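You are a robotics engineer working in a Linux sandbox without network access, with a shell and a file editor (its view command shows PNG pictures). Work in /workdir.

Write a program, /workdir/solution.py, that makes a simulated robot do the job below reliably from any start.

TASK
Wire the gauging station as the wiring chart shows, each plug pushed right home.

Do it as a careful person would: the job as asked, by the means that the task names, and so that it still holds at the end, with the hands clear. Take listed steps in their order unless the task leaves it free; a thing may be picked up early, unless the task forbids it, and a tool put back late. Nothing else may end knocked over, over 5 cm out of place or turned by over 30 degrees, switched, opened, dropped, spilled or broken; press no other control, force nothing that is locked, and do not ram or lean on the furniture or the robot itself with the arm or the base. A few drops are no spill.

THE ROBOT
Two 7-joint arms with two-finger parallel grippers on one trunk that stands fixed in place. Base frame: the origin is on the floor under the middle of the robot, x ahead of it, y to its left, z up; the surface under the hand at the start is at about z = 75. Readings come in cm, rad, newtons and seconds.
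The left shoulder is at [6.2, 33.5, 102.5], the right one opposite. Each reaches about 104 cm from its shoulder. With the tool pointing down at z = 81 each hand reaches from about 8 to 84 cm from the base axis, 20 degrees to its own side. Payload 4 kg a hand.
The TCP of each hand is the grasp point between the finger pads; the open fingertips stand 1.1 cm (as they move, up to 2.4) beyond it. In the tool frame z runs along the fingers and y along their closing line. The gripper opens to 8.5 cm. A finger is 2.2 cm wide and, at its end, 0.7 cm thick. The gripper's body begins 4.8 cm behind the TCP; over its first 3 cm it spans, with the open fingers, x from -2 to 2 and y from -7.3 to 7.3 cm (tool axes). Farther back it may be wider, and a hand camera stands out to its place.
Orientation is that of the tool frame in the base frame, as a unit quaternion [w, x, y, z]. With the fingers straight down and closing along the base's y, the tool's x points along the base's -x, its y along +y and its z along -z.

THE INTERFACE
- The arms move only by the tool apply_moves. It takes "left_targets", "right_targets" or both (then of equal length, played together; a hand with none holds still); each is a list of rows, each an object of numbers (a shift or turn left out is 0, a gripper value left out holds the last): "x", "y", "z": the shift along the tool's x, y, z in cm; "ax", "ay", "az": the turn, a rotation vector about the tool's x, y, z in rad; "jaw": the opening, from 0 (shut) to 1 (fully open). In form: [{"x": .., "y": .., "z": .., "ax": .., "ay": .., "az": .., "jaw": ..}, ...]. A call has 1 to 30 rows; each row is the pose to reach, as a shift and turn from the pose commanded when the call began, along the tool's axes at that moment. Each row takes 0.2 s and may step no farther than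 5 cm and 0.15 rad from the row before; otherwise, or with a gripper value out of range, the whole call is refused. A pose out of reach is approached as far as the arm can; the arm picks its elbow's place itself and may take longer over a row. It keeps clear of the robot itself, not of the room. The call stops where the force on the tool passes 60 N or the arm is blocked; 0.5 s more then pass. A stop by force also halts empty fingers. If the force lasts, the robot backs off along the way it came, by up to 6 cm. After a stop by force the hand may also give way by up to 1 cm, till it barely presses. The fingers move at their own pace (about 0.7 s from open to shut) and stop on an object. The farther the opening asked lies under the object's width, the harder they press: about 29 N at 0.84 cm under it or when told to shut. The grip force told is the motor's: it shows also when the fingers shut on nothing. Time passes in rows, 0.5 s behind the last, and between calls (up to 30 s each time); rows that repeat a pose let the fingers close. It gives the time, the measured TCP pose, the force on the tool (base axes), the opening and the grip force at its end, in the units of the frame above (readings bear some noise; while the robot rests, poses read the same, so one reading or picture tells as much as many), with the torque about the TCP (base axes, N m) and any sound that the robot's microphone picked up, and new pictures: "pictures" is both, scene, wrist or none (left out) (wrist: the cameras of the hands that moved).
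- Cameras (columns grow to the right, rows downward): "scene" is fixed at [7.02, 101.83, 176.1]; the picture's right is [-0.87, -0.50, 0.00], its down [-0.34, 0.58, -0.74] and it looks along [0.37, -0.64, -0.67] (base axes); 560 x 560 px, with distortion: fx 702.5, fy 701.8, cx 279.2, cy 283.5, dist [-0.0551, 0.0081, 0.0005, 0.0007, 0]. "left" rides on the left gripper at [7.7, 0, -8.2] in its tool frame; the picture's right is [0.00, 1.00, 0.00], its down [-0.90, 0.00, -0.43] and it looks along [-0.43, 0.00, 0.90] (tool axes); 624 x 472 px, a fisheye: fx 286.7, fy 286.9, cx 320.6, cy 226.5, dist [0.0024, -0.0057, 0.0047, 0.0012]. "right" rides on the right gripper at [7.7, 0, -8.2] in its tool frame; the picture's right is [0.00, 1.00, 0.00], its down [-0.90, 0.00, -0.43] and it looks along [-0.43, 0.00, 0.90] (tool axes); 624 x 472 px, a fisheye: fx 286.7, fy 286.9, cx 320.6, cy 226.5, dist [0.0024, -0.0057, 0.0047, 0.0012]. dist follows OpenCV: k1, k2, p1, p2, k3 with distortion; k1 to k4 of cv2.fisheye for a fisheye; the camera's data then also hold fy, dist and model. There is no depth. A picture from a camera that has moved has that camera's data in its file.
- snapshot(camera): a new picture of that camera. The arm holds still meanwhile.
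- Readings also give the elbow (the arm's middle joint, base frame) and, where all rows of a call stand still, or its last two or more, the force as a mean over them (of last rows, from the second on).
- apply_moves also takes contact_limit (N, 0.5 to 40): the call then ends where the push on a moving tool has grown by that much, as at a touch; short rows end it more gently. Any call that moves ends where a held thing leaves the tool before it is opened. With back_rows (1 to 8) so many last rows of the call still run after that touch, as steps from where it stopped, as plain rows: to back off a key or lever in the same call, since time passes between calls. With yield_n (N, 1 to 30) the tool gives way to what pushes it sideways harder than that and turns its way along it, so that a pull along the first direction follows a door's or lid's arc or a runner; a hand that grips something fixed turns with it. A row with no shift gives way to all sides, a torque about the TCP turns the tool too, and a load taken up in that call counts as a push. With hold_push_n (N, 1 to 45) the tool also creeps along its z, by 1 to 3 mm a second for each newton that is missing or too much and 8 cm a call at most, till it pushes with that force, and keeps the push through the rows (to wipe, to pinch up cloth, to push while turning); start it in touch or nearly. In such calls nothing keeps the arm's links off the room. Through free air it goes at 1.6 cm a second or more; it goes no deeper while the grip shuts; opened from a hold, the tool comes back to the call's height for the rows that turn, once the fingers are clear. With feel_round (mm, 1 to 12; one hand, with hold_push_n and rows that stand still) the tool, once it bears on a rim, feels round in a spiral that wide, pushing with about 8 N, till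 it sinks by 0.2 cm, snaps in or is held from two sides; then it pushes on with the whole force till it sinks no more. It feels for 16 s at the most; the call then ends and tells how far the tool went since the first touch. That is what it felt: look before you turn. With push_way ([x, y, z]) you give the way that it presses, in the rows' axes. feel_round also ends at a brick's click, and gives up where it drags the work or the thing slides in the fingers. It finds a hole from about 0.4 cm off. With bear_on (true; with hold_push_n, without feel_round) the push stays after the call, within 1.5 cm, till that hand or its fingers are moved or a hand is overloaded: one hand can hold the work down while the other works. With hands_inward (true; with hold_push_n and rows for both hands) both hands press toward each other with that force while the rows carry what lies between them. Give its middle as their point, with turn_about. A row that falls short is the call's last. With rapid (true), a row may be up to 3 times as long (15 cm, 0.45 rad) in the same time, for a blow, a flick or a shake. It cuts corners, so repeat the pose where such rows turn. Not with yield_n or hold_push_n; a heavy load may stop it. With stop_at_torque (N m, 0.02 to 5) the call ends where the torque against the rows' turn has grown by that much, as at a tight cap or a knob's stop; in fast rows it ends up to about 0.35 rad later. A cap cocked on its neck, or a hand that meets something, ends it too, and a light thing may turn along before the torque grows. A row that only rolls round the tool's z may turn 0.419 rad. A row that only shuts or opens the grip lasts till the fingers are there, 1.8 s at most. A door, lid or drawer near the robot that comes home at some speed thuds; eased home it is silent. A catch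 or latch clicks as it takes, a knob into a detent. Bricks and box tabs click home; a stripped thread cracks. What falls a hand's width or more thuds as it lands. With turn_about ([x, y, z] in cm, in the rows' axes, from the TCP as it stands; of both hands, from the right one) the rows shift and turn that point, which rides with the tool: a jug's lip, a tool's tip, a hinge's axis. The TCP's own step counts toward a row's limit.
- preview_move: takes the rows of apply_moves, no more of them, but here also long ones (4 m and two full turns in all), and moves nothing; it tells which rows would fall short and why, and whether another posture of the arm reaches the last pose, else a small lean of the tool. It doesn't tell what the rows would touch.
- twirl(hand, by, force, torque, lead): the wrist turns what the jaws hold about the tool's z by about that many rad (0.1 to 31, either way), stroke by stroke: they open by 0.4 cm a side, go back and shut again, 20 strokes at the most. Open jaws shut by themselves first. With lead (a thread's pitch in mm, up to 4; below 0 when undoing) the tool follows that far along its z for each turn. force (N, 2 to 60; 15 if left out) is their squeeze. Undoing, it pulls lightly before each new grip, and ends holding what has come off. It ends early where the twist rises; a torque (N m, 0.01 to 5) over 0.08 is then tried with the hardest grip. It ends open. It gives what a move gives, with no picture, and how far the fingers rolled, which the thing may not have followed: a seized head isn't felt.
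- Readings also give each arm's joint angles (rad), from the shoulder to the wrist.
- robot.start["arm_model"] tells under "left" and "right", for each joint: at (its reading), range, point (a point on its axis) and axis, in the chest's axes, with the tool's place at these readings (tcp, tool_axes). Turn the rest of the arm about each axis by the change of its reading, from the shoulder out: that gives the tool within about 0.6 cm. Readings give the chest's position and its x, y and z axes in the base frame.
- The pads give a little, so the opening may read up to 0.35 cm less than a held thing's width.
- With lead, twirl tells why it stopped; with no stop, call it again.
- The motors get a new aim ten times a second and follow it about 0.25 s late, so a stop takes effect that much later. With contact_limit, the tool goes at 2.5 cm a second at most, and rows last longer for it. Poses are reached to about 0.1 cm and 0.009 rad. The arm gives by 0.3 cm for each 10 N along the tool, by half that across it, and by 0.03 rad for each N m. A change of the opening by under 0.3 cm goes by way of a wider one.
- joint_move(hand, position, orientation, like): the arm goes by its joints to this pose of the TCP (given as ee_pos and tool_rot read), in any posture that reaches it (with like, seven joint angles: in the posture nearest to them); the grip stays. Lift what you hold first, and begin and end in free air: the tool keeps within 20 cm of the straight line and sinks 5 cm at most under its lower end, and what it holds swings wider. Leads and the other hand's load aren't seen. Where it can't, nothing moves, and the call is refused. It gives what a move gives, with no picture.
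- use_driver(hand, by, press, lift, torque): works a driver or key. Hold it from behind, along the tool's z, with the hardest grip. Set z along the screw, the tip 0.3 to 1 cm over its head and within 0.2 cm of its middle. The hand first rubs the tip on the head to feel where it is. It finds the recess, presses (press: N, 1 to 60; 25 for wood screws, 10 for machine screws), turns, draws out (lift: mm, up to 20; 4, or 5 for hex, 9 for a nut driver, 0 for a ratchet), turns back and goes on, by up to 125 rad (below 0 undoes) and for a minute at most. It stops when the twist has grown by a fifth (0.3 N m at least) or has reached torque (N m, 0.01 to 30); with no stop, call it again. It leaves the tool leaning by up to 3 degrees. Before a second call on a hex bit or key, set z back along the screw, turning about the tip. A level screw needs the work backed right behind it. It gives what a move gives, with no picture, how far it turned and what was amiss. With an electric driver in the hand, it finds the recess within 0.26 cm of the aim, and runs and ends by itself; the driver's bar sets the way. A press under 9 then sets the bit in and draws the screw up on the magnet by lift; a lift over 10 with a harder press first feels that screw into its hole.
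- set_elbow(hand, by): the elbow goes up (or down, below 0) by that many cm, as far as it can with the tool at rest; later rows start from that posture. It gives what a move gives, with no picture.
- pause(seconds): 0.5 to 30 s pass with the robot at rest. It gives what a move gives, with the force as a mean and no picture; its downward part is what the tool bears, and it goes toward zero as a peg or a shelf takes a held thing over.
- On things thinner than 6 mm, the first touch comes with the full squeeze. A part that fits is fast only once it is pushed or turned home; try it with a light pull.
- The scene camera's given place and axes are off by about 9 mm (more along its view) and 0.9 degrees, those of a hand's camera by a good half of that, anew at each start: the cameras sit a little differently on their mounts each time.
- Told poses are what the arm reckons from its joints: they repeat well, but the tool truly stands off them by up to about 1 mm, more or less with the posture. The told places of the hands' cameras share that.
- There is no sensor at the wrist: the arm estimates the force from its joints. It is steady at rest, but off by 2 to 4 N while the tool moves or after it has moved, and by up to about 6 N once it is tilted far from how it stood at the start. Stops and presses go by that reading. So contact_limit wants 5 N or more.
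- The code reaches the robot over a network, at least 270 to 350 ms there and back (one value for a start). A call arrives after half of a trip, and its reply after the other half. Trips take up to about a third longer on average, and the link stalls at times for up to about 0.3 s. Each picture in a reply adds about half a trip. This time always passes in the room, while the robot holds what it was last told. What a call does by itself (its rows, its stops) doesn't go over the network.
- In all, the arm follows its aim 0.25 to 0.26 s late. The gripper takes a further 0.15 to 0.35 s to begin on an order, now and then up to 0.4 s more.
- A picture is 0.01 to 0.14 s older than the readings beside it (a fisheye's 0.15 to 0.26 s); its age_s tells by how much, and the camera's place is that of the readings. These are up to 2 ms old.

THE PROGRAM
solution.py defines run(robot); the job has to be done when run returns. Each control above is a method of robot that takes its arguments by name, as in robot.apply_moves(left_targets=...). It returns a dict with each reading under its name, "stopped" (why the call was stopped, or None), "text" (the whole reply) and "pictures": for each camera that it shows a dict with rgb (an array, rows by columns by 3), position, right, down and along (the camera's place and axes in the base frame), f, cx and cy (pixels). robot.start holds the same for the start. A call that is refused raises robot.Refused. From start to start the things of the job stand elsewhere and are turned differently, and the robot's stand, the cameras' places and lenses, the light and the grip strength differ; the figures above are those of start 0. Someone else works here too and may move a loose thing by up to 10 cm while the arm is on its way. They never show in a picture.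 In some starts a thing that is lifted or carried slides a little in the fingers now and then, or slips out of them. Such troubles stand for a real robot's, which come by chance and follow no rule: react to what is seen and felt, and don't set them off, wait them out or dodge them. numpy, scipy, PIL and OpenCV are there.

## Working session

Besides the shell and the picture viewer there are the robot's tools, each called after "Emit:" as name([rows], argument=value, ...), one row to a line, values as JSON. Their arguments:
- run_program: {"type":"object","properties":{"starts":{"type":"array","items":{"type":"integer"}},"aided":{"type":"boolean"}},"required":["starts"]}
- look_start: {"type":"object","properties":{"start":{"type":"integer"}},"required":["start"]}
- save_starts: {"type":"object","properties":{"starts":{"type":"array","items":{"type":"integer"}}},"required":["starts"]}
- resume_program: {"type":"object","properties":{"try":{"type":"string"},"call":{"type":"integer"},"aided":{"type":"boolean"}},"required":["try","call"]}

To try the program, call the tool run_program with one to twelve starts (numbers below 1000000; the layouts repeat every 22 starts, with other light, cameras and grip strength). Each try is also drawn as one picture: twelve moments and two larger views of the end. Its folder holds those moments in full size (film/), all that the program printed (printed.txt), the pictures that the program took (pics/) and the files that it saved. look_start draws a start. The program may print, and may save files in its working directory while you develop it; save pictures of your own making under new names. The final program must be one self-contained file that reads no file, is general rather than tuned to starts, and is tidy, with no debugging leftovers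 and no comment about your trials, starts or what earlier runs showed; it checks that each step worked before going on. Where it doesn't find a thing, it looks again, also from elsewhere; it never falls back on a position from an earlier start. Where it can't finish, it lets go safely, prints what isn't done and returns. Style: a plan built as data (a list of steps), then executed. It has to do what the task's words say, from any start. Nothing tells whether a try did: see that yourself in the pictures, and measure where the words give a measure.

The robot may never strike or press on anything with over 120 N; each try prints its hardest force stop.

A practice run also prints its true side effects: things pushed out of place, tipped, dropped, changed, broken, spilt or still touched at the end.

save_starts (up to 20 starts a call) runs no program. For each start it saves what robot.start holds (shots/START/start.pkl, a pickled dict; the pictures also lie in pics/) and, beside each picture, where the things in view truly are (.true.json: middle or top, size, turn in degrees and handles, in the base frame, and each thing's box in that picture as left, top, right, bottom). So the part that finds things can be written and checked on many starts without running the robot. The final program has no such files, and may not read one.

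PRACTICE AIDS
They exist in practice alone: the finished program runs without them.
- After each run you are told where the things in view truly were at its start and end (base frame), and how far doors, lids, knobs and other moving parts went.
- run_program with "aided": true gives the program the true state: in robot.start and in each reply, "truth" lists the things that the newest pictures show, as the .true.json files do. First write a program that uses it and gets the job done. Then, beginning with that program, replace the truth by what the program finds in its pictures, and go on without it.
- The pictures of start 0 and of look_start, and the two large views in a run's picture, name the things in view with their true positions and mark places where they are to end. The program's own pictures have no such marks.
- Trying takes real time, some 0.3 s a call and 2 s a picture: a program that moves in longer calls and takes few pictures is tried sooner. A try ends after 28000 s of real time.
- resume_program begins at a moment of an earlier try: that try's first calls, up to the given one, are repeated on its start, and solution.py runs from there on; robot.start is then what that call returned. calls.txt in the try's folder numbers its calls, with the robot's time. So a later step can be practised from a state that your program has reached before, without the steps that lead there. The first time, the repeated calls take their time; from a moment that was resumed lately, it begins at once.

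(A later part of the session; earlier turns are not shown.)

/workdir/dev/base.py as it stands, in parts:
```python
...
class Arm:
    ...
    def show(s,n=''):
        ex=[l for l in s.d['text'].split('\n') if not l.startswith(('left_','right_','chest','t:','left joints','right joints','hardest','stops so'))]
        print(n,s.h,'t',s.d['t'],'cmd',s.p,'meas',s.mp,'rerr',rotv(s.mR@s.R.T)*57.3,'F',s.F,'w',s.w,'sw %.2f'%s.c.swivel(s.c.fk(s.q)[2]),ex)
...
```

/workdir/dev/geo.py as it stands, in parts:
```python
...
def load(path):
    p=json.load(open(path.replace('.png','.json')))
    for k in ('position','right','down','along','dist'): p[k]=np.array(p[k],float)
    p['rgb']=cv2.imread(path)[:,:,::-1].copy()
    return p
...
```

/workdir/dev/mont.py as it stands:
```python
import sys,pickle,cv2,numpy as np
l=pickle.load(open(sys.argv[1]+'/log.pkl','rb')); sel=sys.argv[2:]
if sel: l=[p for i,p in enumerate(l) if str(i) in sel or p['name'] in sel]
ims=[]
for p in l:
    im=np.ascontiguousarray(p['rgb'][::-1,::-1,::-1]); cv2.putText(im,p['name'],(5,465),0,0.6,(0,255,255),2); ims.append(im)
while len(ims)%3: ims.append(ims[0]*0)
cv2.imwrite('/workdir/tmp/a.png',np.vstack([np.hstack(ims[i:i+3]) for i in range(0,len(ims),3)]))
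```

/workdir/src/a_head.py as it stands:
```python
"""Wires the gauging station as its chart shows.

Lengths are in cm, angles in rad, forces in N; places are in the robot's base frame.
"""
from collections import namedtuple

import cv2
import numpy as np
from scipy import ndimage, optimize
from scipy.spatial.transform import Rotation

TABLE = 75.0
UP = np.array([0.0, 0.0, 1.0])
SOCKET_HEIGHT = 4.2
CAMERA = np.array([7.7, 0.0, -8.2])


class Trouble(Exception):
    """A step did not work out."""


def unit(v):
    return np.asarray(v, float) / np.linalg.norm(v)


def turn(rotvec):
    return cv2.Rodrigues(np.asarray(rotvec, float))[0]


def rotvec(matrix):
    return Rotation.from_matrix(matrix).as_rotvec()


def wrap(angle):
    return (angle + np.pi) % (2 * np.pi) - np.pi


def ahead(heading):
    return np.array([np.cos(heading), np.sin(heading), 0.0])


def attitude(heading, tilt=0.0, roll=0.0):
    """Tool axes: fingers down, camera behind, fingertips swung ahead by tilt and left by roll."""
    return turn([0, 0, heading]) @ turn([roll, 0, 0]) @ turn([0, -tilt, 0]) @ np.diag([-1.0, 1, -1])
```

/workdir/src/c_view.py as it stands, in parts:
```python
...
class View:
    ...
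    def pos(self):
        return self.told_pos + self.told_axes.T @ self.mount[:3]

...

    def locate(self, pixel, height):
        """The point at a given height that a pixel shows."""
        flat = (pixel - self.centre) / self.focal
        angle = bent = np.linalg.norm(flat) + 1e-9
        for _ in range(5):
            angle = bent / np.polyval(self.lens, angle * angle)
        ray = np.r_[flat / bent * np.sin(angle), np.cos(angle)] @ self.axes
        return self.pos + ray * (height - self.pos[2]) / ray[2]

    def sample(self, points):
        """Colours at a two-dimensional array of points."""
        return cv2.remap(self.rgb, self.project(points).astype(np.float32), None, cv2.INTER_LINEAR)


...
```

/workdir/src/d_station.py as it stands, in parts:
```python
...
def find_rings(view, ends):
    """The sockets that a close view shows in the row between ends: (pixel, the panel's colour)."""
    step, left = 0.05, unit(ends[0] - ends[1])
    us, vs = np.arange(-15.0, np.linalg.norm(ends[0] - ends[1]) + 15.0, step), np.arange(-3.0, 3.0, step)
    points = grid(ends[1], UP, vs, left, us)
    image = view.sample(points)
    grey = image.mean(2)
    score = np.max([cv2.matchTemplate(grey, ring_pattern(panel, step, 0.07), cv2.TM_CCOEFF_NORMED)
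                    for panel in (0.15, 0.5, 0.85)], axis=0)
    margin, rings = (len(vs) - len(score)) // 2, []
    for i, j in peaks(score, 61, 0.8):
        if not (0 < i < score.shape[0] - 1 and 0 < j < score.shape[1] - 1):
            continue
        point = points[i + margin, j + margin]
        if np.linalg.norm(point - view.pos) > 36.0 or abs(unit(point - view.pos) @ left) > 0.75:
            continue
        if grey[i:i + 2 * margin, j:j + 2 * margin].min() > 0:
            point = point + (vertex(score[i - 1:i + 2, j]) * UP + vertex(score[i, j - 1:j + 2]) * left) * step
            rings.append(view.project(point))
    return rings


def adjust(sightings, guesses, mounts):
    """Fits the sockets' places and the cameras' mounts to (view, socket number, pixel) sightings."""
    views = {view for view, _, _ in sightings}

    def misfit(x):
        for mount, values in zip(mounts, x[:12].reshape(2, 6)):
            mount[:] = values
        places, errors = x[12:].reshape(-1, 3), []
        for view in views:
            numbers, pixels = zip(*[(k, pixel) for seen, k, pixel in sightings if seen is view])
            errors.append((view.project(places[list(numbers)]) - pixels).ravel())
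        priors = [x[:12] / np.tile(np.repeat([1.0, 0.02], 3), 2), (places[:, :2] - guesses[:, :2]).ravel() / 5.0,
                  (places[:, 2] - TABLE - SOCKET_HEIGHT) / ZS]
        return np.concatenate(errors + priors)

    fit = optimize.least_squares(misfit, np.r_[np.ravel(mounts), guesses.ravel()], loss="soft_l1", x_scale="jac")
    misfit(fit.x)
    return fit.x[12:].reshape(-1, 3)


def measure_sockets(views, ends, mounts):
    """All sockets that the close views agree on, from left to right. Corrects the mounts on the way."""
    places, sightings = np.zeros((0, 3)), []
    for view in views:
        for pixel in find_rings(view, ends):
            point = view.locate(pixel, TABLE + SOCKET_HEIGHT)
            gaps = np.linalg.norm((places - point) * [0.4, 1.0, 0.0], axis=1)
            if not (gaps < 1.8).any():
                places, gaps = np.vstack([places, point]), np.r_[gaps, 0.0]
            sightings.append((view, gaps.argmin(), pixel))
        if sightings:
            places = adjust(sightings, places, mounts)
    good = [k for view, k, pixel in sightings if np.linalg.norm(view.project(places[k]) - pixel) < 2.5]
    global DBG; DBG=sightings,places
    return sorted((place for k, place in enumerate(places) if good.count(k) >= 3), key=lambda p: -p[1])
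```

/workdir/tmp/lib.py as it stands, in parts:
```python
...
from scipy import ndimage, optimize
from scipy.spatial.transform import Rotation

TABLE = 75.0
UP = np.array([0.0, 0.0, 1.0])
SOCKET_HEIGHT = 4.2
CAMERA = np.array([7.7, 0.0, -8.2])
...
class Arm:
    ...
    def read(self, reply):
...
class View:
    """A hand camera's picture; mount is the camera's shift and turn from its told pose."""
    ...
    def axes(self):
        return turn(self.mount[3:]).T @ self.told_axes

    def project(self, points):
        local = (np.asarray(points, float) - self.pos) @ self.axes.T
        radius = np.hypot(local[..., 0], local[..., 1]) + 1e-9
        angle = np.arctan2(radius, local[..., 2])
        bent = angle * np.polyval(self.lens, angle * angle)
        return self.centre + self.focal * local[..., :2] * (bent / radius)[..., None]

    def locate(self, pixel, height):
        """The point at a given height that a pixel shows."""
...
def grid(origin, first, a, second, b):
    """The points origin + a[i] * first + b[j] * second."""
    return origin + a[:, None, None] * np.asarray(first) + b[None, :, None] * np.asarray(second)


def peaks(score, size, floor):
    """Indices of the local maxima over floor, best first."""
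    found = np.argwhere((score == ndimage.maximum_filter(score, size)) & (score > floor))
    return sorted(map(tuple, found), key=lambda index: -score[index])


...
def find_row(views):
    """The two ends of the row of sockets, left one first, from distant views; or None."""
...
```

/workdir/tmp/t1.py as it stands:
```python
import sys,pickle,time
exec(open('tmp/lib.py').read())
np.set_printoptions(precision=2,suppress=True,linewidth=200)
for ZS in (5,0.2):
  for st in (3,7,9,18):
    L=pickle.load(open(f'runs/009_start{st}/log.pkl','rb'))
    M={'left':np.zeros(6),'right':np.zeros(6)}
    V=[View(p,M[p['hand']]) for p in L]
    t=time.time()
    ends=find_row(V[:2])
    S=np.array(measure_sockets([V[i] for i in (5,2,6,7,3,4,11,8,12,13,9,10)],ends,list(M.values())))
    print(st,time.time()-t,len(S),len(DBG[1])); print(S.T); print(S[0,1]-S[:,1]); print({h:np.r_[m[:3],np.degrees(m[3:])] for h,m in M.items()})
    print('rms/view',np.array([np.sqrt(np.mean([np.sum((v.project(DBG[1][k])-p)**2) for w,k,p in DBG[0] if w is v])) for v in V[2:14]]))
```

View /workdir/tmp/a.png

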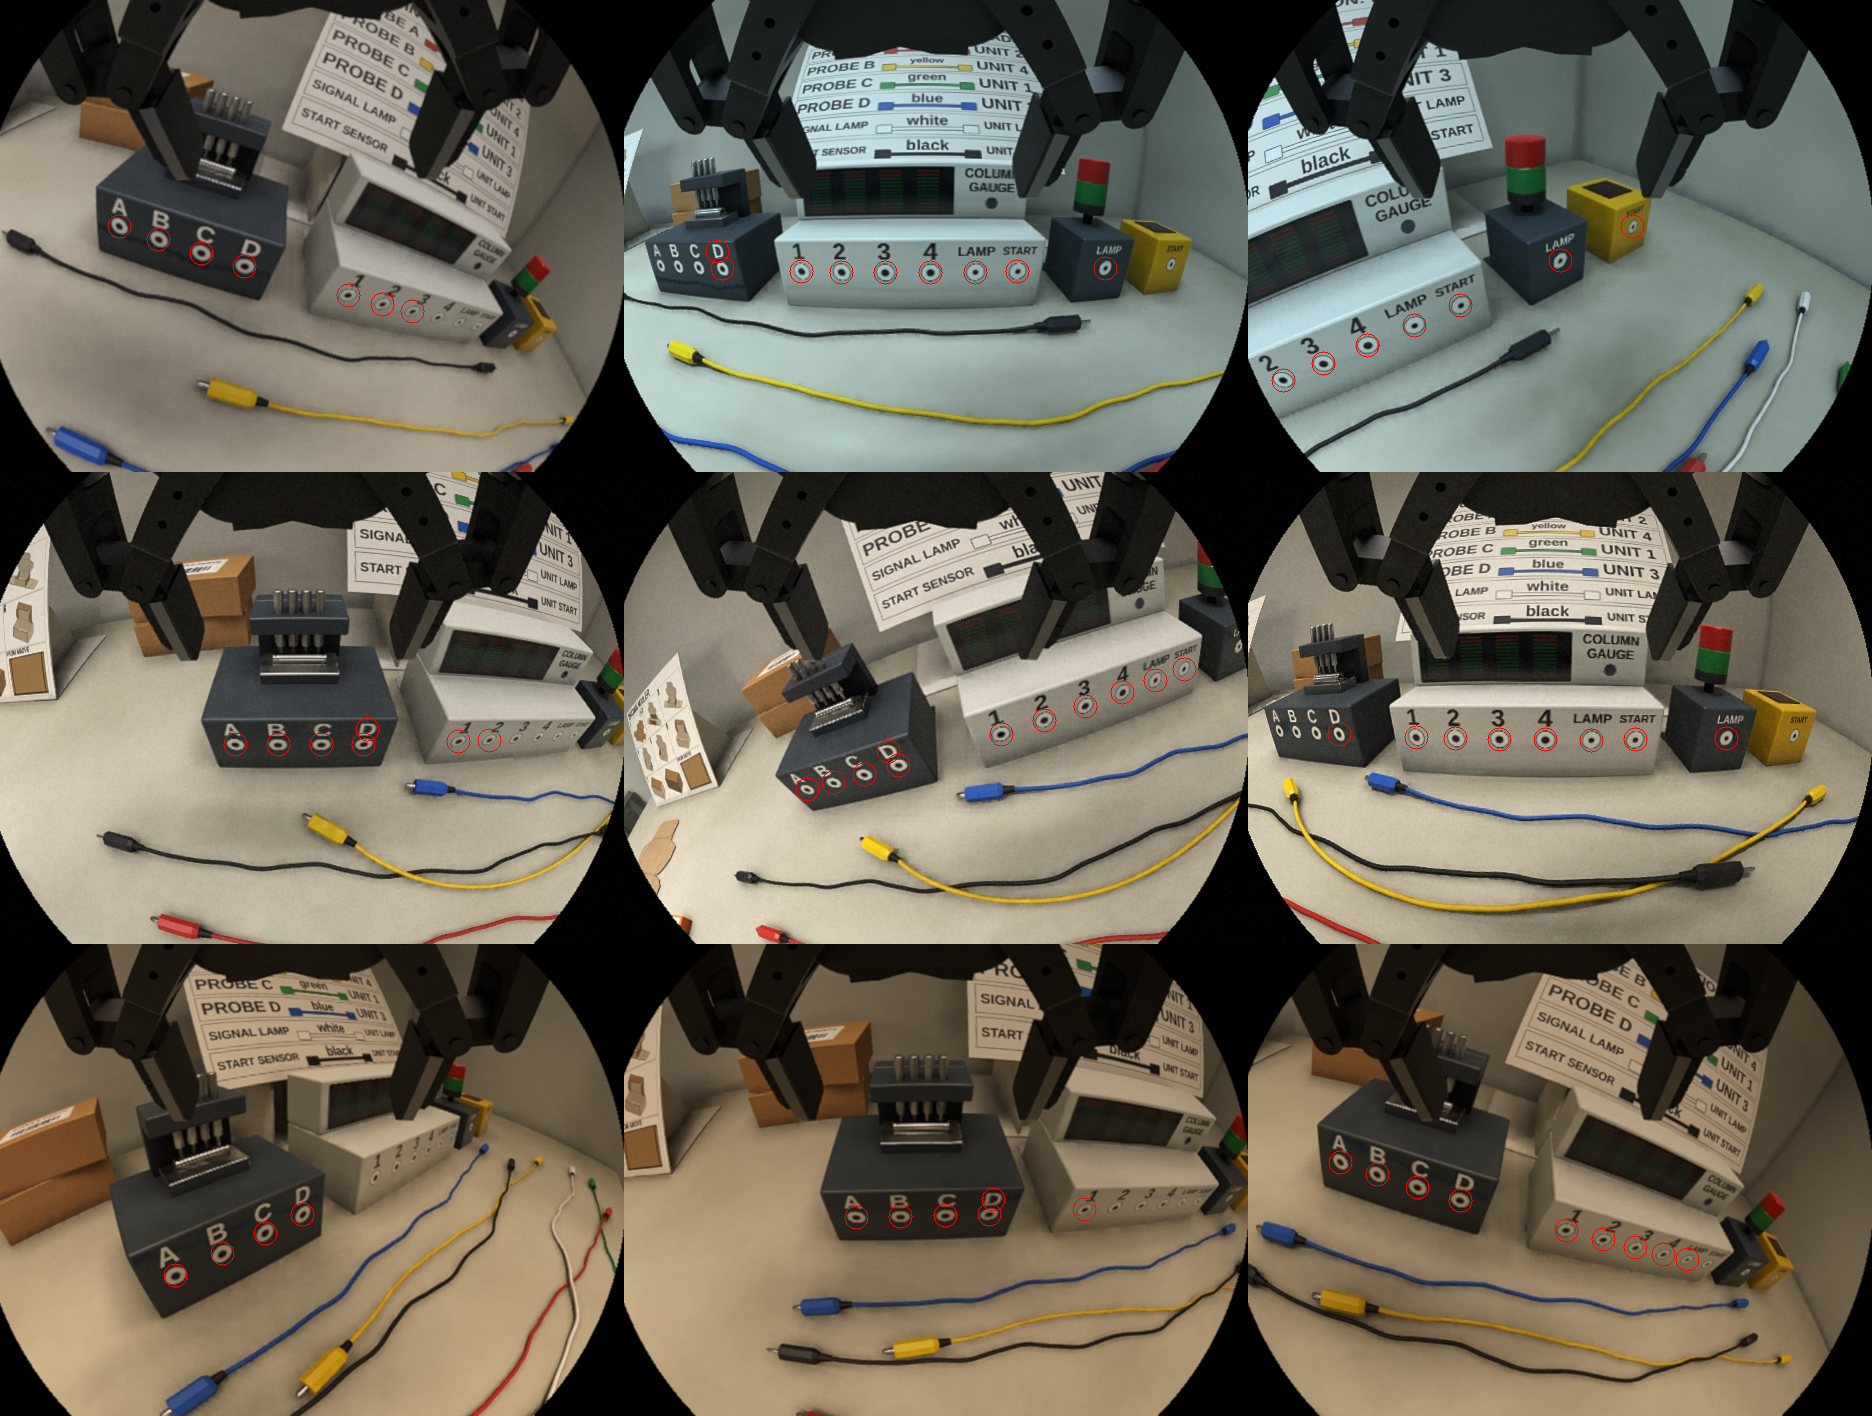

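```bash
cd /workdir && python - <<'EOF'
s=open('src/d_station.py').read()
s=s.replace("peaks(score, 61, 0.8)","peaks(score, (len(vs) * 2, 61), 0.8)")
a=s.index('def measure_sockets')
s=s[:a]+'''def measure_sockets(views, ends, mounts):
    """All sockets that the close views agree on, from left to right. Corrects the mounts on the way."""
    places, sightings = np.zeros((0, 3)), []
    for view in views:
        pixels = find_rings(view, ends)
        if len(pixels) < 2:
            continue
        points = np.array([view.locate(pixel, TABLE + SOCKET_HEIGHT) for pixel in pixels])
        if sightings:
            shifts = grid(np.zeros(3), [1, 0, 0], np.arange(-4, 4, 0.2), [0, 1, 0], np.arange(-2, 2, 0.2))
            scales = 1.0 + np.arange(-6, 7)[:, None, None] * 0.015
            trials = shifts.reshape(-1, 1, 1, 3) + view.pos + (points - view.pos) * scales
            gaps = np.linalg.norm((trials[..., None, :] - places)[..., :2], axis=-1).min(-1)
            cost = np.minimum(gaps, 1.0).sum(-1) + 0.2 * np.linalg.norm(trials - points, axis=-1).mean(-1)
            points = trials[np.unravel_index(cost.argmin(), cost.shape)]
        for pixel, point in zip(pixels, points):
            gaps = np.linalg.norm((places - point)[:, :2], axis=1)
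            if not (gaps < 1.9).any():
                places, gaps = np.vstack([places, point]), np.r_[gaps, 0.0]
            sightings.append((view, gaps.argmin(), pixel))
        places = adjust(sightings, places, mounts)
    good = [k for view, k, pixel in sightings if np.linalg.norm(view.project(places[k]) - pixel) < 2.5]
    global DBG; DBG=sightings,places
    return sorted((place for k, place in enumerate(places) if good.count(k) >= 3), key=lambda p: -p[1])


'''
open('src/d_station.py','w').write(s)
EOF
sed -i 's/SOCKET_HEIGHT = 4.2/SOCKET_HEIGHT = 4.0/' src/a_head.py
cat src/[a-d]_*.py > tmp/lib.py; python tmp/t1.py
```

```text
3 3.779081106185913 12 12
[[ 71.49  71.48  71.48  71.48  71.44  71.45  71.45  71.46  71.47  71.48  71.49  71.5 ]
 [ 40.17  36.37  32.56  28.76  18.95  14.96  10.96   6.97   2.98  -1.02 -10.99 -21.98]
 [ 79.01  79.03  79.03  79.02  79.02  79.02  79.03  79.01  79.01  79.01  79.01  79.  ]]
[ 0.    3.81  7.61 11.41 21.23 25.22 29.21 33.21 37.2  41.19 51.17 62.16]
{'left': array([ 0.2 , -0.3 ,  0.98,  0.11, -0.18,  0.19]), 'right': array([-0.6 ,  0.33,  0.34, -0.21,  0.09, -0.2 ])}
rms/view [0.5  0.29 0.17 0.35 0.21 0.48 0.22 0.21 0.29 0.33 0.3  0.29]
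7 3.7630085945129395 4 14
[[ 66.41  66.36  66.51  66.56]
 [ -1.83  -5.87 -15.82 -26.8 ]
 [ 79.08  79.15  79.04  79.01]]
[ 0.    4.03 13.98 24.96]
{'left': array([ 0.71, -1.13, -4.3 ,  0.27,  0.71, -2.29]), 'right': array([-0.25,  0.13,  0.01,  0.08,  0.29, -0.09])}
rms/view [1.6   nan  nan 1.26  nan  nan 0.29 0.2  0.45 1.1  0.32 0.69]
9 4.2887139320373535 12 16
[[ 61.5   61.52  61.51  61.5   61.45  61.43  61.41  61.42  61.42  61.43  61.42  61.38]
 [ 25.13  21.34  17.53  13.74   3.94  -0.05  -4.04  -8.03 -12.02 -16.02 -26.01 -36.98]
 [ 79.03  78.98  78.97  78.94  78.93  78.93  78.93  78.92  78.92  78.9   78.93  78.96]]
[ 0.    3.79  7.6  11.4  21.19 25.18 29.18 33.17 37.16 41.15 51.14 62.11]
{'left': array([ 0.25,  0.76, -0.56, -0.87,  0.52,  0.43]), 'right': array([ 0.34,  0.15,  1.09, -0.03, -0.35,  0.42])}
rms/view [0.36 0.2  0.31 0.17 0.19 0.26 0.47 0.26 0.35 0.41 0.18 0.12]
18 3.555389165878296 12 12
[[ 71.51  71.51  71.51  71.51  71.54  71.49  71.49  71.5   71.54  71.55  71.6   71.61]
 [ 20.22  16.43  12.64   8.85  -0.94  -4.94  -8.94 -12.94 -16.95 -20.96 -30.95 -41.96]
 [ 79.09  79.07  79.05  79.04  79.01  79.03  79.03  79.03  78.96  78.95  78.92  78.88]]
[ 0.    3.79  7.58 11.37 21.16 25.16 29.16 33.16 37.17 41.17 51.17 62.18]
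{'left': array([-0.12, -0.01, -0.39,  0.64, -0.34,  0.38]), 'right': array([ 0.06, -0.21, -0.21,  0.37,  0.02, -0.66])}
rms/view [0.76 0.58 0.28 0.24 0.19 0.32 0.49 0.63 0.31 0.53 0.56 1.1 ]
3 3.1458487510681152 12 12
[[ 71.49  71.48  71.48  71.48  71.44  71.45  71.45  71.47  71.47  71.48  71.49  71.49]
 [ 40.17  36.37  32.56  28.76  18.95  14.96  10.96   6.97   2.98  -1.02 -11.   -21.99]
 [ 79.    79.02  79.02  79.01  79.03  79.02  79.02  79.01  79.    79.    79.    79.  ]]
[ 0.    3.81  7.61 11.41 21.22 25.22 29.21 33.21 37.2  41.19 51.17 62.16]
{'left': array([ 0.21, -0.3 ,  0.98,  0.11, -0.18,  0.19]), 'right': array([-0.59,  0.33,  0.34, -0.21,  0.07, -0.2 ])}
rms/view [0.5  0.28 0.17 0.35 0.22 0.48 0.22 0.23 0.27 0.31 0.27 0.29]
7 3.6820666790008545 4 14
[[ 66.47  66.45  66.5   66.52]
 [ -1.81  -5.82 -15.81 -26.81]
 [ 78.91  78.93  78.89  78.88]]
[ 0.    4.01 14.   25.  ]
{'left': array([-0.01, -0.54, -7.06,  0.58, -2.84, -0.51]), 'right': array([-0.16,  0.04,  0.08,  0.13,  0.09, -0.01])}
rms/view [3.08  nan  nan 4.17  nan  nan 0.26 0.22 0.45 0.82 1.39 0.6 ]
9 3.4991281032562256 12 12
[[ 61.53  61.53  61.52  61.51  61.45  61.43  61.42  61.42  61.42  61.42  61.43  61.38]
 [ 25.14  21.34  17.53  13.73   3.94  -0.05  -4.04  -8.03 -12.02 -16.02 -26.   -36.97]
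 [ 79.02  79.    78.99  78.97  78.95  78.96  78.96  78.95  78.94  78.93  78.94  78.98]]
[ 0.    3.8   7.61 11.4  21.2  25.19 29.18 33.17 37.16 41.15 51.14 62.1 ]
{'left': array([ 0.27,  0.78, -0.56, -0.87,  0.47,  0.41]), 'right': array([ 0.34,  0.17,  1.09, -0.02, -0.33,  0.42])}
rms/view [0.42 0.24 0.28 0.28 0.17 0.2  0.52 0.25 0.35 0.46 0.16 0.12]
18 3.108048439025879 12 12
[[ 71.54  71.53  71.52  71.51  71.54  71.5   71.53  71.52  71.54  71.55  71.59  71.56]
 [ 20.22  16.43  12.63   8.85  -0.94  -4.95  -8.95 -12.95 -16.95 -20.96 -30.96 -41.93]
 [ 79.05  79.04  79.03  79.03  79.01  79.02  79.02  79.02  78.97  78.96  78.94  78.95]]
[ 0.    3.79  7.59 11.38 21.17 25.17 29.17 33.17 37.18 41.19 51.18 62.15]
{'left': array([-0.1 ,  0.  , -0.38,  0.66, -0.39,  0.35]), 'right': array([ 0.08, -0.19, -0.21,  0.38, -0.04, -0.69])}
rms/view [0.77 0.58 0.27 0.22 0.22 0.28 0.46 0.65 0.29 0.54 0.55 1.13]
numpy/_core/fromnumeric.py:3860: RuntimeWarning: Mean of empty slice.
  return _methods._mean(a, axis=axis, dtype=dtype,
numpy/_core/_methods.py:144: RuntimeWarning: invalid value encountered in scalar divide
  ret = ret.dtype.type(ret / rcount)
```

```bash
cd /workdir && cat > tmp/t2.py <<'EOF'
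import sys,pickle,time
exec(open('tmp/lib.py').read())
np.set_printoptions(precision=2,suppress=True,linewidth=200)
for st in (7,9):
    L=pickle.load(open(f'runs/009_start{st}/log.pkl','rb'))
    V=[View(p,np.zeros(6)) for p in L]
    ends=find_row(V[:2]); row=[]
    for i in (5,2,6,7,3,4):
        P=np.array(sorted([V[i].locate(p,79.0) for p in find_rings(V[i],ends)],key=lambda p:-p[1]))
        print(i,V[i].pos); print(P[:,:2].T)
EOF
python tmp/t2.py
```

```text
5 [44.68  8.65 90.2 ]
[[ 69.4   69.38  69.36  69.32  69.3   69.29  69.28  69.27  69.26  69.24]
 [ 34.67  30.39  26.13  15.22  10.8    6.39   2.01  -2.36  -6.73 -17.54]]
2 [52.45 30.53 98.81]
[[67.73 67.72 67.72 67.7  67.67]
 [36.16 32.21 28.28 24.37 14.36]]
6 [49.14 14.87 96.4 ]
[[68.42 68.39 68.35 68.31 68.2  68.16 68.12 68.08 68.04 68.  ]
 [36.95 32.86 28.78 24.73 14.34 10.13  5.93  1.74 -2.42 -6.57]]
7 [49.48 24.27 96.36]
[[67.52 67.53 67.54 67.55 67.55 67.56 67.56 67.57 67.59]
 [36.55 32.6  28.67 24.75 14.73 10.68  6.64  2.61 -1.41]]
3 [52.33 36.2  94.31]
[[67.78 67.8  67.83 67.86]
 [35.46 31.49 27.52 23.54]]
4 [51.28  5.89 94.47]
[[67.9  67.84 67.67 67.62 67.57 67.53 67.48]
 [30.3  26.11 11.22  6.98  2.79 -1.36 -5.48]]
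5 [37.65 -3.12 90.04]
[[ 58.72  58.75  58.77  58.83  58.86  58.88  58.92  58.94  58.97  59.06]
 [ 17.89  14.6   11.29   2.69  -0.85  -4.4   -7.97 -11.55 -15.16 -24.24]]
2 [44.45 18.87 98.65]
[[60.08 60.09 60.11 60.12 60.15 60.16 60.18]
 [24.31 20.74 17.14 13.55  4.22  0.39 -3.46]]
6 [41.79  3.2  96.18]
[[ 59.54  59.59  59.62  59.66  59.77  59.81  59.84  59.89  59.93  59.98]
 [ 23.37  19.91  16.42  12.94   3.9    0.18  -3.55  -7.29 -11.04 -14.81]]
7 [41.71 12.55 96.21]
[[ 60.13  60.13  60.11  60.11  60.08  60.07  60.07  60.05  60.04]
 [ 23.44  19.89  16.32  12.74   3.47  -0.35  -4.18  -8.02 -11.86]]
3 [44.06 24.62 94.26]
[[59.82 59.78 59.75 59.71 59.61]
 [24.8  21.29 17.78 14.29  5.31]]
4 [44.24 -5.72 94.23]
[[ 60.08  60.12  60.16  60.24  60.29  60.33  60.37  60.42  60.45]
 [ 18.28  14.92  11.54   2.69  -0.95  -4.65  -8.36 -12.11 -15.89]]
```

```bash
cd /workdir && python - <<'EOF'
s=open('src/d_station.py').read()
a=s.index('def adjust')
s=s[:a]+'''def adjust(mounts, start, misfit):
    """Fits the cameras' mounts, in place, and further unknowns; returns the latter."""
    def errors(x):
        for mount, values in zip(mounts, x[:12].reshape(2, 6)):
            mount[:] = values
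        return np.r_[misfit(x[12:]), x[:12] / np.tile(np.repeat([1.0, 0.02], 3), 2)]

    fit = optimize.least_squares(errors, np.r_[np.ravel(mounts), np.ravel(start)], loss="soft_l1", x_scale="jac")
    errors(fit.x)
    return fit.x[12:]


def measure_sockets(views, ends, mounts):
    """All sockets that the close views agree on, from left to right. Corrects the mounts on the way."""
    height = TABLE + SOCKET_HEIGHT
    rings = {view: np.array(pixels) for view in views if len(pixels := find_rings(view, ends)) > 1}
    if len(rings) < 4:
        return []

    def located():
        return np.vstack([view.locate(pixels, height) for view, pixels in rings.items()])

    def off_line(line):
        x, y, _ = located().T
        return (x - np.polyval(line, y)) / 0.1

    def off_picture(places):
        places, errors = places.reshape(-1, 3), []
        for (view, pixels), shown in zip(rings.items(), np.split(numbers, breaks)):
            errors.append(view.project(places[shown]) - pixels)
        return np.r_[np.vstack(errors).ravel(), (places[:, 2] - height) / 0.2]

    adjust(mounts, [0.0, ends[0][0]], off_line)
    points, breaks = located(), np.cumsum([len(pixels) for pixels in rings.values()])[:-1]
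    numbers = hierarchy.fclusterdata(points, 2.2, "distance", method="average") - 1
    guesses = [points[numbers == k].mean(0) for k in range(numbers.max() + 1)]
    places = adjust(mounts, guesses, off_picture).reshape(-1, 3)
    good = np.linalg.norm(located() - places[numbers], axis=1) < 0.4
    global DBG; DBG=np.linalg.norm(points - np.array(guesses)[numbers], axis=1).max(), np.sqrt(np.mean(off_picture(places)**2)), np.bincount(numbers[good])
    return sorted((place for k, place in enumerate(places) if good[numbers == k].sum() >= 2), key=lambda p: -p[1])


'''
open('src/d_station.py','w').write(s)
s=open('src/c_view.py').read()
a=s.index('    def locate'); b=s.index('    def sample')
s=s[:a]+'''    def locate(self, pixels, height):
        """The points at a given height that pixels show."""
        flat = (pixels - self.centre) / self.focal
        angle = bent = np.linalg.norm(flat, axis=-1, keepdims=True) + 1e-9
        for _ in range(3):
            angle = bent / np.polyval(self.lens, angle * angle)
        rays = np.concatenate([flat / bent * np.sin(angle), np.cos(angle)], axis=-1) @ self.axes
        return self.pos + rays * (height - self.pos[2]) / rays[..., 2:]

'''+s[b:]
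open('src/c_view.py','w').write(s)
s=open('src/a_head.py').read()
s=s.replace("from scipy.spatial","from scipy.cluster import hierarchy\nfrom scipy.spatial")
open('src/a_head.py','w').write(s)
EOF
cat > tmp/t1.py <<'EOF'
import sys,pickle,time
exec(open('tmp/lib.py').read())
np.set_printoptions(precision=2,suppress=True,linewidth=200)
for idx in ((5,2,6,7,3,4,11,8,12,13,9,10),(2,6,7,3,4,8,12,13,9,10)):
  for st in (3,7,9,18):
    L=pickle.load(open(f'runs/009_start{st}/log.pkl','rb'))
    M={'left':np.zeros(6),'right':np.zeros(6)}
    V=[View(p,M[p['hand']]) for p in L]
    t=time.time()
    ends=find_row(V[:2])
    S=np.array(measure_sockets([V[i] for i in idx],ends,list(M.values())))
    print(st,time.time()-t,len(S),DBG); print(S.T); print(S[0,1]-S[:,1]); print({h:np.r_[m[:3],np.degrees(m[3:])] for h,m in M.items()})
EOF
cat src/[a-d]_*.py > tmp/lib.py; python tmp/t1.py
```

```text
3 1.9528250694274902 12 (np.float64(0.29825392252462535), np.float64(0.20690501052771157), array([6, 7, 4, 6, 5, 7, 7, 5, 8, 8, 9, 7]))
[[ 71.49  71.48  71.49  71.48  71.44  71.46  71.47  71.46  71.47  71.48  71.49  71.49]
 [ 40.18  36.37  32.56  28.76  18.95  14.96  10.96   6.97   2.97  -1.02 -11.   -21.99]
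 [ 79.    79.02  79.02  79.01  79.03  79.01  79.01  79.01  79.    79.    79.01  79.01]]
[ 0.    3.81  7.61 11.42 21.22 25.22 29.21 33.21 37.2  41.2  51.18 62.16]
{'left': array([ 0.21, -0.28,  0.98,  0.15, -0.19,  0.19]), 'right': array([-0.58,  0.33,  0.34, -0.2 ,  0.05, -0.2 ])}
7 2.0893614292144775 12 (np.float64(1.7250281016643199), np.float64(2.03162849852405), array([ 4,  4,  7,  6,  5,  6, 10,  8,  4,  6,  5,  5]))
[[ 66.37  66.39  66.41  66.48  66.46  66.55  66.55  66.51  66.46  66.46  66.51  66.57]
 [ 35.54  31.72  27.88  24.04  14.19  10.16   6.13   2.12  -1.86  -5.86 -15.81 -26.81]
 [ 78.86  78.86  78.99  78.96  79.    79.01  79.01  79.05  79.1   79.12  79.11  79.05]]
[ 0.    3.82  7.66 11.5  21.35 25.39 29.42 33.42 37.41 41.4  51.36 62.35]
{'left': array([-0.25, -0.79, -0.16,  0.65, -0.53, -0.41]), 'right': array([-0.17,  0.26,  0.04,  0.26,  0.09, -0.07])}
9 1.985752820968628 12 (np.float64(0.42716474653436404), np.float64(0.2126205215631267), array([ 6,  7,  4,  6,  5,  7,  9, 10,  8,  9,  8,  8]))
[[ 61.53  61.53  61.52  61.51  61.45  61.43  61.42  61.4   61.42  61.43  61.43  61.37]
 [ 25.13  21.33  17.52  13.73   3.93  -0.06  -4.05  -8.04 -12.03 -16.02 -26.01 -36.97]
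 [ 79.03  78.99  78.99  78.97  78.96  78.96  78.96  78.95  78.94  78.93  78.94  78.98]]
[ 0.    3.8   7.61 11.4  21.2  25.19 29.18 33.17 37.16 41.15 51.14 62.1 ]
{'left': array([ 0.27,  0.78, -0.57, -0.87,  0.47,  0.42]), 'right': array([ 0.34,  0.15,  1.09, -0.05, -0.34,  0.43])}
18 2.0836691856384277 12 (np.float64(1.7319240680791403), np.float64(0.3639803289117411), array([ 4,  7,  5,  6,  7,  4,  9, 10,  8,  8,  6,  8]))
[[ 71.51  71.5   71.5   71.5   71.51  71.46  71.47  71.49  71.52  71.54  71.6   71.56]
 [ 20.22  16.42  12.63   8.84  -0.95  -4.95  -8.95 -12.95 -16.95 -20.96 -30.95 -41.91]
 [ 79.04  79.04  79.02  79.03  79.01  79.03  79.01  79.    78.97  78.96  78.92  78.91]]
[ 0.    3.79  7.59 11.38 21.17 25.17 29.17 33.17 37.17 41.17 51.16 62.13]
{'left': array([-0.15, -0.07, -0.39,  0.53, -0.31,  0.33]), 'right': array([ 0.03, -0.29, -0.19,  0.18,  0.09, -0.63])}
3 1.9230849742889404 12 (np.float64(0.7455660136420398), np.float64(0.15571007573574477), array([4, 5, 5, 5, 5, 5, 5, 3, 6, 6, 7, 5]))
[[ 71.53  71.52  71.51  71.5   71.46  71.45  71.46  71.44  71.45  71.47  71.49  71.5 ]
 [ 40.18  36.38  32.57  28.77  18.96  14.96  10.97   6.97   2.98  -1.01 -10.98 -21.96]
 [ 79.06  79.05  79.04  79.03  79.02  79.    79.    79.    78.99  78.98  78.98  78.98]]
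[ 0.    3.81  7.61 11.41 21.22 25.22 29.22 33.21 37.2  41.19 51.17 62.15]
{'left': array([ 0.23, -0.23,  0.98,  0.21, -0.23,  0.38]), 'right': array([-0.59,  0.3 ,  0.36, -0.22,  0.1 , -0.21])}
7 2.0441207885742188 8 (np.float64(1.605908334508121), np.float64(2.8846662215457286), array([0, 2, 0, 0, 0, 5, 5, 1, 2, 2, 0, 2, 7, 5]))
[[ 66.79  66.55  66.47  66.39  66.33  66.47  66.51  66.52]
 [ 22.97  11.44   8.07   4.69  -1.97  -5.89 -15.86 -26.82]
 [ 79.15  79.1   79.09  79.09  79.12  79.01  79.    79.  ]]
[ 0.   11.53 14.91 18.28 24.95 28.86 38.83 49.8 ]
{'left': array([ 0.46, -0.99,  3.99,  0.49, -2.37,  0.62]), 'right': array([-0.19,  0.12,  0.09,  0.12,  0.04, -0.05])}
9 2.301539659500122 12 (np.float64(1.0035360376752942), np.float64(0.17857982152972698), array([4, 5, 5, 5, 5, 5, 7, 8, 6, 7, 6, 6]))
[[ 61.54  61.54  61.53  61.51  61.44  61.41  61.39  61.38  61.4   61.41  61.41  61.38]
 [ 25.13  21.33  17.52  13.72   3.93  -0.05  -4.04  -8.03 -12.02 -16.01 -26.   -36.97]
 [ 79.04  79.    78.99  78.99  78.98  78.99  78.99  78.98  78.96  78.94  78.96  78.96]]
[ 0.    3.8   7.61 11.41 21.2  25.19 29.17 33.16 37.15 41.15 51.13 62.11]
{'left': array([ 0.26,  0.8 , -0.58, -0.85,  0.48,  0.44]), 'right': array([ 0.32,  0.17,  1.08,  0.01, -0.28,  0.44])}
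18 2.4445583820343018 12 (np.float64(0.8077911555085036), np.float64(0.3431737023374178), array([4, 5, 4, 5, 4, 5, 8, 7, 6, 6, 4, 6]))
[[ 71.49  71.49  71.49  71.49  71.51  71.48  71.5   71.51  71.54  71.55  71.62  71.61]
 [ 20.24  16.44  12.64   8.85  -0.95  -4.96  -8.97 -12.98 -16.98 -20.99 -30.97 -41.92]
 [ 79.03  79.03  79.01  79.01  78.99  78.98  78.97  78.96  78.95  78.95  78.92  78.94]]
[ 0.    3.8   7.6  11.39 21.18 25.19 29.2  33.21 37.22 41.23 51.21 62.16]
{'left': array([-0.16, -0.08, -0.42,  0.52, -0.28,  0.31]), 'right': array([-0.  , -0.27, -0.17,  0.16,  0.1 , -0.71])}
```

```bash
cd /workdir && python - <<'EOF'
s=open('src/d_station.py').read()
s=s.replace("np.repeat([1.0, 0.02], 3)","np.repeat([0.6, 0.01], 3)").replace("(x - np.polyval(line, y)) / 0.1","(x - np.polyval(line, y)) / 0.3")
s=s.replace("    points, breaks = located()","    global P0; P0=located(), np.array(mounts)\n    points, breaks = located()")
open('src/d_station.py','w').write(s)
EOF
cat >> tmp/t1.py <<'EOF'
    if st==7: print(P0[0][np.argsort(-P0[0][:,1]),:2].T, P0[1])
EOF
cat src/[a-d]_*.py > tmp/lib.py; python tmp/t1.py
```

```text
3 3.2102675437927246 12 (np.float64(0.6326337784601214), np.float64(0.2077868612781372), array([4, 6, 7, 6, 5, 7, 9, 8, 5, 8, 7, 7]))
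[[ 71.49  71.48  71.48  71.48  71.44  71.46  71.47  71.46  71.48  71.48  71.49  71.49]
 [ 40.18  36.37  32.56  28.76  18.95  14.95  10.96   6.97   2.98  -1.02 -11.   -21.99]
 [ 79.01  79.03  79.02  79.01  79.03  79.01  79.01  79.01  79.    79.    79.01  79.01]]
[ 0.    3.81  7.62 11.42 21.23 25.22 29.22 33.21 37.2  41.2  51.18 62.17]
{'left': array([ 0.2 , -0.29,  0.98,  0.13, -0.17,  0.19]), 'right': array([-0.58,  0.33,  0.34, -0.2 ,  0.04, -0.2 ])}
7 3.4943768978118896 12 (np.float64(0.5374317267609018), np.float64(0.6399360846851541), array([ 4,  7,  6,  5,  5,  6,  8, 10,  4,  6,  5,  5]))
[[ 66.32  66.38  66.42  66.46  66.46  66.55  66.56  66.52  66.47  66.46  66.51  66.57]
 [ 35.56  31.72  27.89  24.05  14.2   10.16   6.13   2.12  -1.86  -5.85 -15.81 -26.8 ]
 [ 78.89  78.91  78.95  78.97  78.99  79.    79.    79.04  79.09  79.11  79.1   79.04]]
[ 0.    3.84  7.67 11.51 21.36 25.4  29.43 33.44 37.42 41.41 51.37 62.36]
{'left': array([-0.33, -0.81, -0.2 ,  0.57, -0.34, -0.39]), 'right': array([-0.17,  0.23,  0.04,  0.21,  0.09, -0.07])}
[[ 65.93  66.13  66.3   65.96  65.94  66.14  66.31  65.97  66.14  65.96  66.16  66.31  66.41  65.99  66.16  65.98  66.16  66.31  66.01  66.39  66.21  66.18  66.18  66.29  66.04  66.23  66.3   66.05
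   66.36  66.26  66.23  66.07  66.3   66.35  66.29  66.23  66.09  66.3   66.35  66.31  66.29  66.26  66.11  66.3   66.35  66.34  66.31  66.26  66.44  66.39  66.37  66.24  66.3   66.33  66.37  66.33
   66.28  66.4   66.44  66.38  66.26  66.45  66.33  66.38  66.43  66.45  66.33  66.47  66.44  66.36  66.47  66.45  66.46]
 [ 35.43  35.38  35.26  34.97  31.77  31.65  31.51  31.26  30.93  28.1   27.92  27.76  27.56  27.54  27.23  24.43  24.2   24.02  23.84  23.78  23.7   23.53  14.65  14.38  14.3   13.97  10.45  10.42
   10.15  10.07  10.06   6.55   6.52   6.23   6.15   6.09   2.67   2.59   2.32   2.25   2.15   2.13  -1.21  -1.33  -1.57  -1.66  -1.81  -1.83  -1.84  -1.85  -1.86  -1.93  -5.24  -5.45  -5.59  -5.78
   -5.79  -5.83  -5.85  -5.85  -5.91 -15.39 -15.72 -15.72 -15.82 -15.83 -15.84 -15.84 -26.72 -26.77 -26.81 -26.81 -26.85]] [[-0.37 -1.05  0.26  0.01 -0.   -0.  ]
 [-0.12  0.    0.02  0.   -0.   -0.  ]]
9 2.127178430557251 12 (np.float64(1.1741407985424426), np.float64(0.2144148898693045), array([ 5,  7,  6,  7,  4,  6,  9, 10,  8,  9,  8,  8]))
[[ 61.54  61.54  61.52  61.51  61.45  61.43  61.41  61.4   61.42  61.43  61.43  61.38]
 [ 25.13  21.33  17.52  13.73   3.93  -0.06  -4.05  -8.04 -12.03 -16.03 -26.01 -36.97]
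 [ 79.02  78.99  78.98  78.96  78.96  78.96  78.96  78.96  78.94  78.93  78.94  78.98]]
[ 0.    3.8   7.61 11.4  21.19 25.18 29.18 33.17 37.16 41.15 51.14 62.1 ]
{'left': array([ 0.28,  0.8 , -0.56, -0.84,  0.43,  0.41]), 'right': array([ 0.32,  0.16,  1.09, -0.04, -0.32,  0.42])}
18 2.0458292961120605 12 (np.float64(0.5391185750839275), np.float64(0.3653832572883175), array([ 4,  7,  5,  6,  7,  4,  9, 10,  8,  8,  6,  8]))
[[ 71.5   71.5   71.5   71.49  71.52  71.47  71.48  71.49  71.53  71.54  71.6   71.55]
 [ 20.22  16.42  12.63   8.83  -0.95  -4.95  -8.95 -12.95 -16.95 -20.95 -30.95 -41.91]
 [ 79.03  79.03  79.02  79.03  79.01  79.02  79.01  79.    78.97  78.96  78.92  78.91]]
[ 0.    3.79  7.59 11.38 21.17 25.17 29.17 33.17 37.17 41.17 51.16 62.12]
{'left': array([-0.16, -0.09, -0.4 ,  0.49, -0.29,  0.31]), 'right': array([ 0.03, -0.3 , -0.19,  0.16,  0.08, -0.62])}
3 2.0248591899871826 12 (np.float64(0.8823501547167264), np.float64(0.15973257411955383), array([4, 5, 5, 5, 5, 5, 7, 6, 3, 6, 5, 5]))
[[ 71.51  71.5   71.5   71.5   71.46  71.46  71.46  71.45  71.46  71.47  71.49  71.49]
 [ 40.19  36.38  32.57  28.77  18.96  14.96  10.96   6.97   2.98  -1.01 -10.98 -21.97]
 [ 79.06  79.06  79.04  79.03  79.01  79.    79.    79.    78.99  78.98  78.98  78.99]]
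[ 0.    3.81  7.62 11.42 21.23 25.23 29.22 33.22 37.2  41.19 51.17 62.15]
{'left': array([ 0.2 , -0.25,  0.96,  0.16, -0.16,  0.35]), 'right': array([-0.57,  0.3 ,  0.36, -0.22,  0.07, -0.21])}
7 2.3296737670898438 12 (np.float64(0.4426378205999381), np.float64(0.5934560034416867), array([4, 5, 4, 5, 5, 5, 7, 8, 4, 3, 3, 3]))
[[ 66.47  66.47  66.49  66.49  66.45  66.56  66.56  66.53  66.47  66.45  66.5   66.51]
 [ 35.53  31.72  27.9   24.08  14.25  10.21   6.18   2.16  -1.83  -5.83 -15.8  -26.79]
 [ 78.96  78.95  78.97  78.98  78.99  79.    78.98  78.98  79.03  79.04  79.    78.97]]
[ 0.    3.81  7.64 11.45 21.28 25.32 29.35 33.37 37.36 41.36 51.33 62.32]
{'left': array([-0.2 , -0.72, -0.11,  0.61, -0.61, -0.05]), 'right': array([-0.12,  0.16,  0.06,  0.21,  0.03,  0.05])}
[[ 66.92  66.62  66.53  66.46  66.9   66.62  66.53  66.46  66.95  66.87  66.61  66.47  66.53  66.91  66.85  66.6   66.47  66.53  66.57  66.51  66.78  66.8   66.51  66.76  66.51  66.77  66.74  66.51
   66.74  66.72  66.64  66.52  66.72  66.72  66.71  66.6   66.7   66.68  66.65  66.71  66.68  66.7   66.6   66.67  66.67  66.65  66.69  66.72  66.63  66.68  66.67  66.63  66.61  66.71  66.65  66.68]
 [ 35.68  35.53  35.46  35.41  31.82  31.72  31.65  31.63  28.34  27.96  27.91  27.86  27.84  24.41  24.12  24.11  24.08  24.04  14.38  14.3   14.23  10.35  10.34  10.21   6.39   6.31   6.2    2.45
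    2.3    2.19   2.13  -1.5   -1.54  -1.69  -1.7   -1.75  -1.8   -1.85  -1.88  -5.6   -5.66  -5.73  -5.77  -5.79  -5.86  -5.9  -15.69 -15.77 -15.77 -15.92 -15.92 -26.75 -26.76 -26.81 -26.96 -26.98]] [[-0.33 -0.69  0.06  0.01 -0.01 -0.  ]
 [-0.08  0.21  0.07  0.   -0.   -0.  ]]
9 2.1761832237243652 12 (np.float64(0.7612590201687321), np.float64(0.18254829323624475), array([5, 5, 5, 5, 4, 5, 8, 7, 6, 6, 6, 7]))
[[ 61.55  61.55  61.54  61.52  61.44  61.4   61.38  61.37  61.39  61.4   61.41  61.39]
 [ 25.12  21.32  17.51  13.72   3.93  -0.05  -4.04  -8.03 -12.02 -16.01 -26.   -36.97]
 [ 79.02  78.99  78.98  78.98  78.98  79.    79.    78.99  78.97  78.95  78.96  78.96]]
[ 0.    3.8   7.61 11.41 21.19 25.18 29.17 33.15 37.14 41.14 51.12 62.09]
{'left': array([ 0.29,  0.81, -0.56, -0.82,  0.41,  0.43]), 'right': array([ 0.3 ,  0.17,  1.08,  0.01, -0.24,  0.43])}
18 2.028696298599243 12 (np.float64(0.39491808636293774), np.float64(0.34599306487306936), array([4, 5, 4, 5, 4, 5, 7, 8, 6, 4, 6, 6]))
[[ 71.47  71.48  71.48  71.49  71.51  71.49  71.51  71.52  71.55  71.56  71.62  71.6 ]
 [ 20.23  16.44  12.64   8.84  -0.95  -4.96  -8.97 -12.98 -16.98 -20.99 -30.97 -41.92]
 [ 79.03  79.02  79.01  79.01  78.98  78.98  78.97  78.95  78.95  78.94  78.92  78.94]]
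[ 0.    3.8   7.6  11.39 21.18 25.19 29.2  33.21 37.21 41.22 51.21 62.15]
{'left': array([-0.18, -0.11, -0.42,  0.46, -0.23,  0.28]), 'right': array([ 0.  , -0.28, -0.17,  0.14,  0.08, -0.7 ])}
```

```bash
cd /workdir && sed -e 's/x\[:12\].reshape(2, 6)/x[:14].reshape(2, 7)/; s/x\[12:\]/x[14:]/g; s/x\[:12\] \/ np.tile(np.repeat(\[0.6, 0.01\], 3), 2)/x[:14] \/ np.tile([.6,.6,.6,.01,.01,.01,.02], 2)/; s/self.mount\[3:\]/self.mount[3:6]/; s/self.focal \* local/self.focal*(1+self.mount[6]) * local/; s/\/ self.focal$/\/ self.focal\/(1+self.mount[6])/' tmp/lib.py > tmp/lib2.py; sed -e 's/lib.py/lib2.py/; s/zeros(6)/zeros(7)/g; /if st==7/d' tmp/t1.py > tmp/t2.py; python tmp/t2.py | grep -v '^ \[\|^\[\['
```

```text
3 2.7425904273986816 12 (np.float64(0.5012496201567611), np.float64(0.20807662796115226), array([4, 6, 7, 6, 5, 7, 8, 9, 5, 8, 7, 7]))
[ 0.    3.81  7.62 11.42 21.23 25.23 29.22 33.22 37.21 41.2  51.18 62.17]
{'left': array([ 0.21, -0.29,  0.91,  0.13, -0.19,  0.19,  0.13]), 'right': array([-0.58,  0.33,  0.35, -0.19,  0.03, -0.2 , -0.03])}
7 2.47629451751709 12 (np.float64(0.5985957469734718), np.float64(0.630042779180206), array([ 4,  7,  5,  6,  5,  6,  8, 10,  4,  6,  5,  5]))
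[ 0.    3.82  7.65 11.48 21.34 25.37 29.4  33.41 37.39 41.39 51.35 62.34]
{'left': array([-0.35, -0.82,  0.11,  0.6 , -0.28, -0.39, -0.62]), 'right': array([-0.16,  0.22,  0.03,  0.19,  0.1 , -0.07, -0.01])}
9 2.746938705444336 12 (np.float64(0.9877125745146592), np.float64(0.2108682533276089), array([ 5,  7,  6,  7,  4,  6,  9, 10,  8,  9,  8,  8]))
[ 0.    3.8   7.61 11.4  21.19 25.18 29.18 33.16 37.16 41.15 51.14 62.11]
{'left': array([ 0.29,  0.81, -0.62, -0.83,  0.42,  0.41,  0.12]), 'right': array([ 0.31,  0.16,  0.93, -0.07, -0.27,  0.43,  0.31])}
18 2.4071929454803467 12 (np.float64(0.6628407300962927), np.float64(0.36098965514612164), array([ 4,  7,  5,  6,  7,  4,  9, 10,  8,  8,  6,  8]))
[ 0.    3.8   7.59 11.39 21.17 25.18 29.18 33.18 37.18 41.18 51.17 62.11]
{'left': array([-0.16, -0.09, -0.45,  0.49, -0.3 ,  0.32,  0.11]), 'right': array([ 0.04, -0.29, -0.08,  0.18,  0.05, -0.62, -0.23])}
3 2.119694471359253 12 (np.float64(0.7575292111346524), np.float64(0.15673408346686363), array([4, 5, 5, 5, 5, 5, 7, 6, 3, 6, 5, 5]))
[ 0.    3.81  7.62 11.42 21.24 25.24 29.23 33.22 37.21 41.19 51.18 62.16]
{'left': array([ 0.24, -0.24,  0.8 ,  0.15, -0.25,  0.36,  0.36]), 'right': array([-0.57,  0.31,  0.36, -0.22,  0.06, -0.21, -0.01])}
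7 1.9842851161956787 12 (np.float64(0.4334899593256671), np.float64(0.5929816973376186), array([4, 5, 4, 5, 5, 5, 7, 8, 4, 3, 3, 3]))
[ 0.    3.81  7.64 11.45 21.28 25.32 29.35 33.37 37.36 41.36 51.33 62.33]
{'left': array([-0.21, -0.72, -0.1 ,  0.62, -0.6 , -0.05, -0.02]), 'right': array([-0.12,  0.16, -0.01,  0.2 ,  0.02,  0.04,  0.15])}
9 1.9857473373413086 12 (np.float64(0.819408653685901), np.float64(0.1851310733423443), array([5, 5, 5, 5, 4, 5, 7, 6, 8, 6, 7, 6]))
[ 0.    3.8   7.61 11.4  21.19 25.17 29.16 33.14 37.13 41.13 51.11 62.1 ]
{'left': array([ 0.27,  0.81, -0.5 , -0.83,  0.45,  0.42, -0.12]), 'right': array([ 0.29,  0.17,  0.97, -0.01, -0.21,  0.44,  0.22])}
18 2.0290451049804688 12 (np.float64(0.4278980889514149), np.float64(0.3418587482954414), array([4, 5, 4, 5, 4, 5, 7, 8, 6, 4, 6, 6]))
[ 0.    3.8   7.6  11.39 21.19 25.2  29.21 33.22 37.22 41.23 51.21 62.15]
{'left': array([-0.16, -0.1 , -0.49,  0.47, -0.27,  0.29,  0.14]), 'right': array([ 0.01, -0.27, -0.12,  0.15,  0.07, -0.7 , -0.1 ])}
```

```bash
cd /workdir && python - <<'EOF'
import pickle
for r in (5,6,7,8):
    try: L=pickle.load(open(f'runs/00{r}_start0/log.pkl','rb'))
    except Exception as e: print(e); continue
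    print(r,[(i,p['name']) for i,p in enumerate(L)])
EOF
python dev/mont.py runs/008_start0
```

```text
5 [(0, 'hover90'), (1, 'hover3'), (2, 'touch')]
6 [(0, 'down'), (1, 'closed'), (2, 'lifted'), (3, 'shown'), (4, 'side'), (5, 'pre')]
7 [(0, 'x'), (1, 'x')]
8 [(0, 'x'), (1, 'x'), (2, 'x'), (3, 'x'), (4, 'x')]
```

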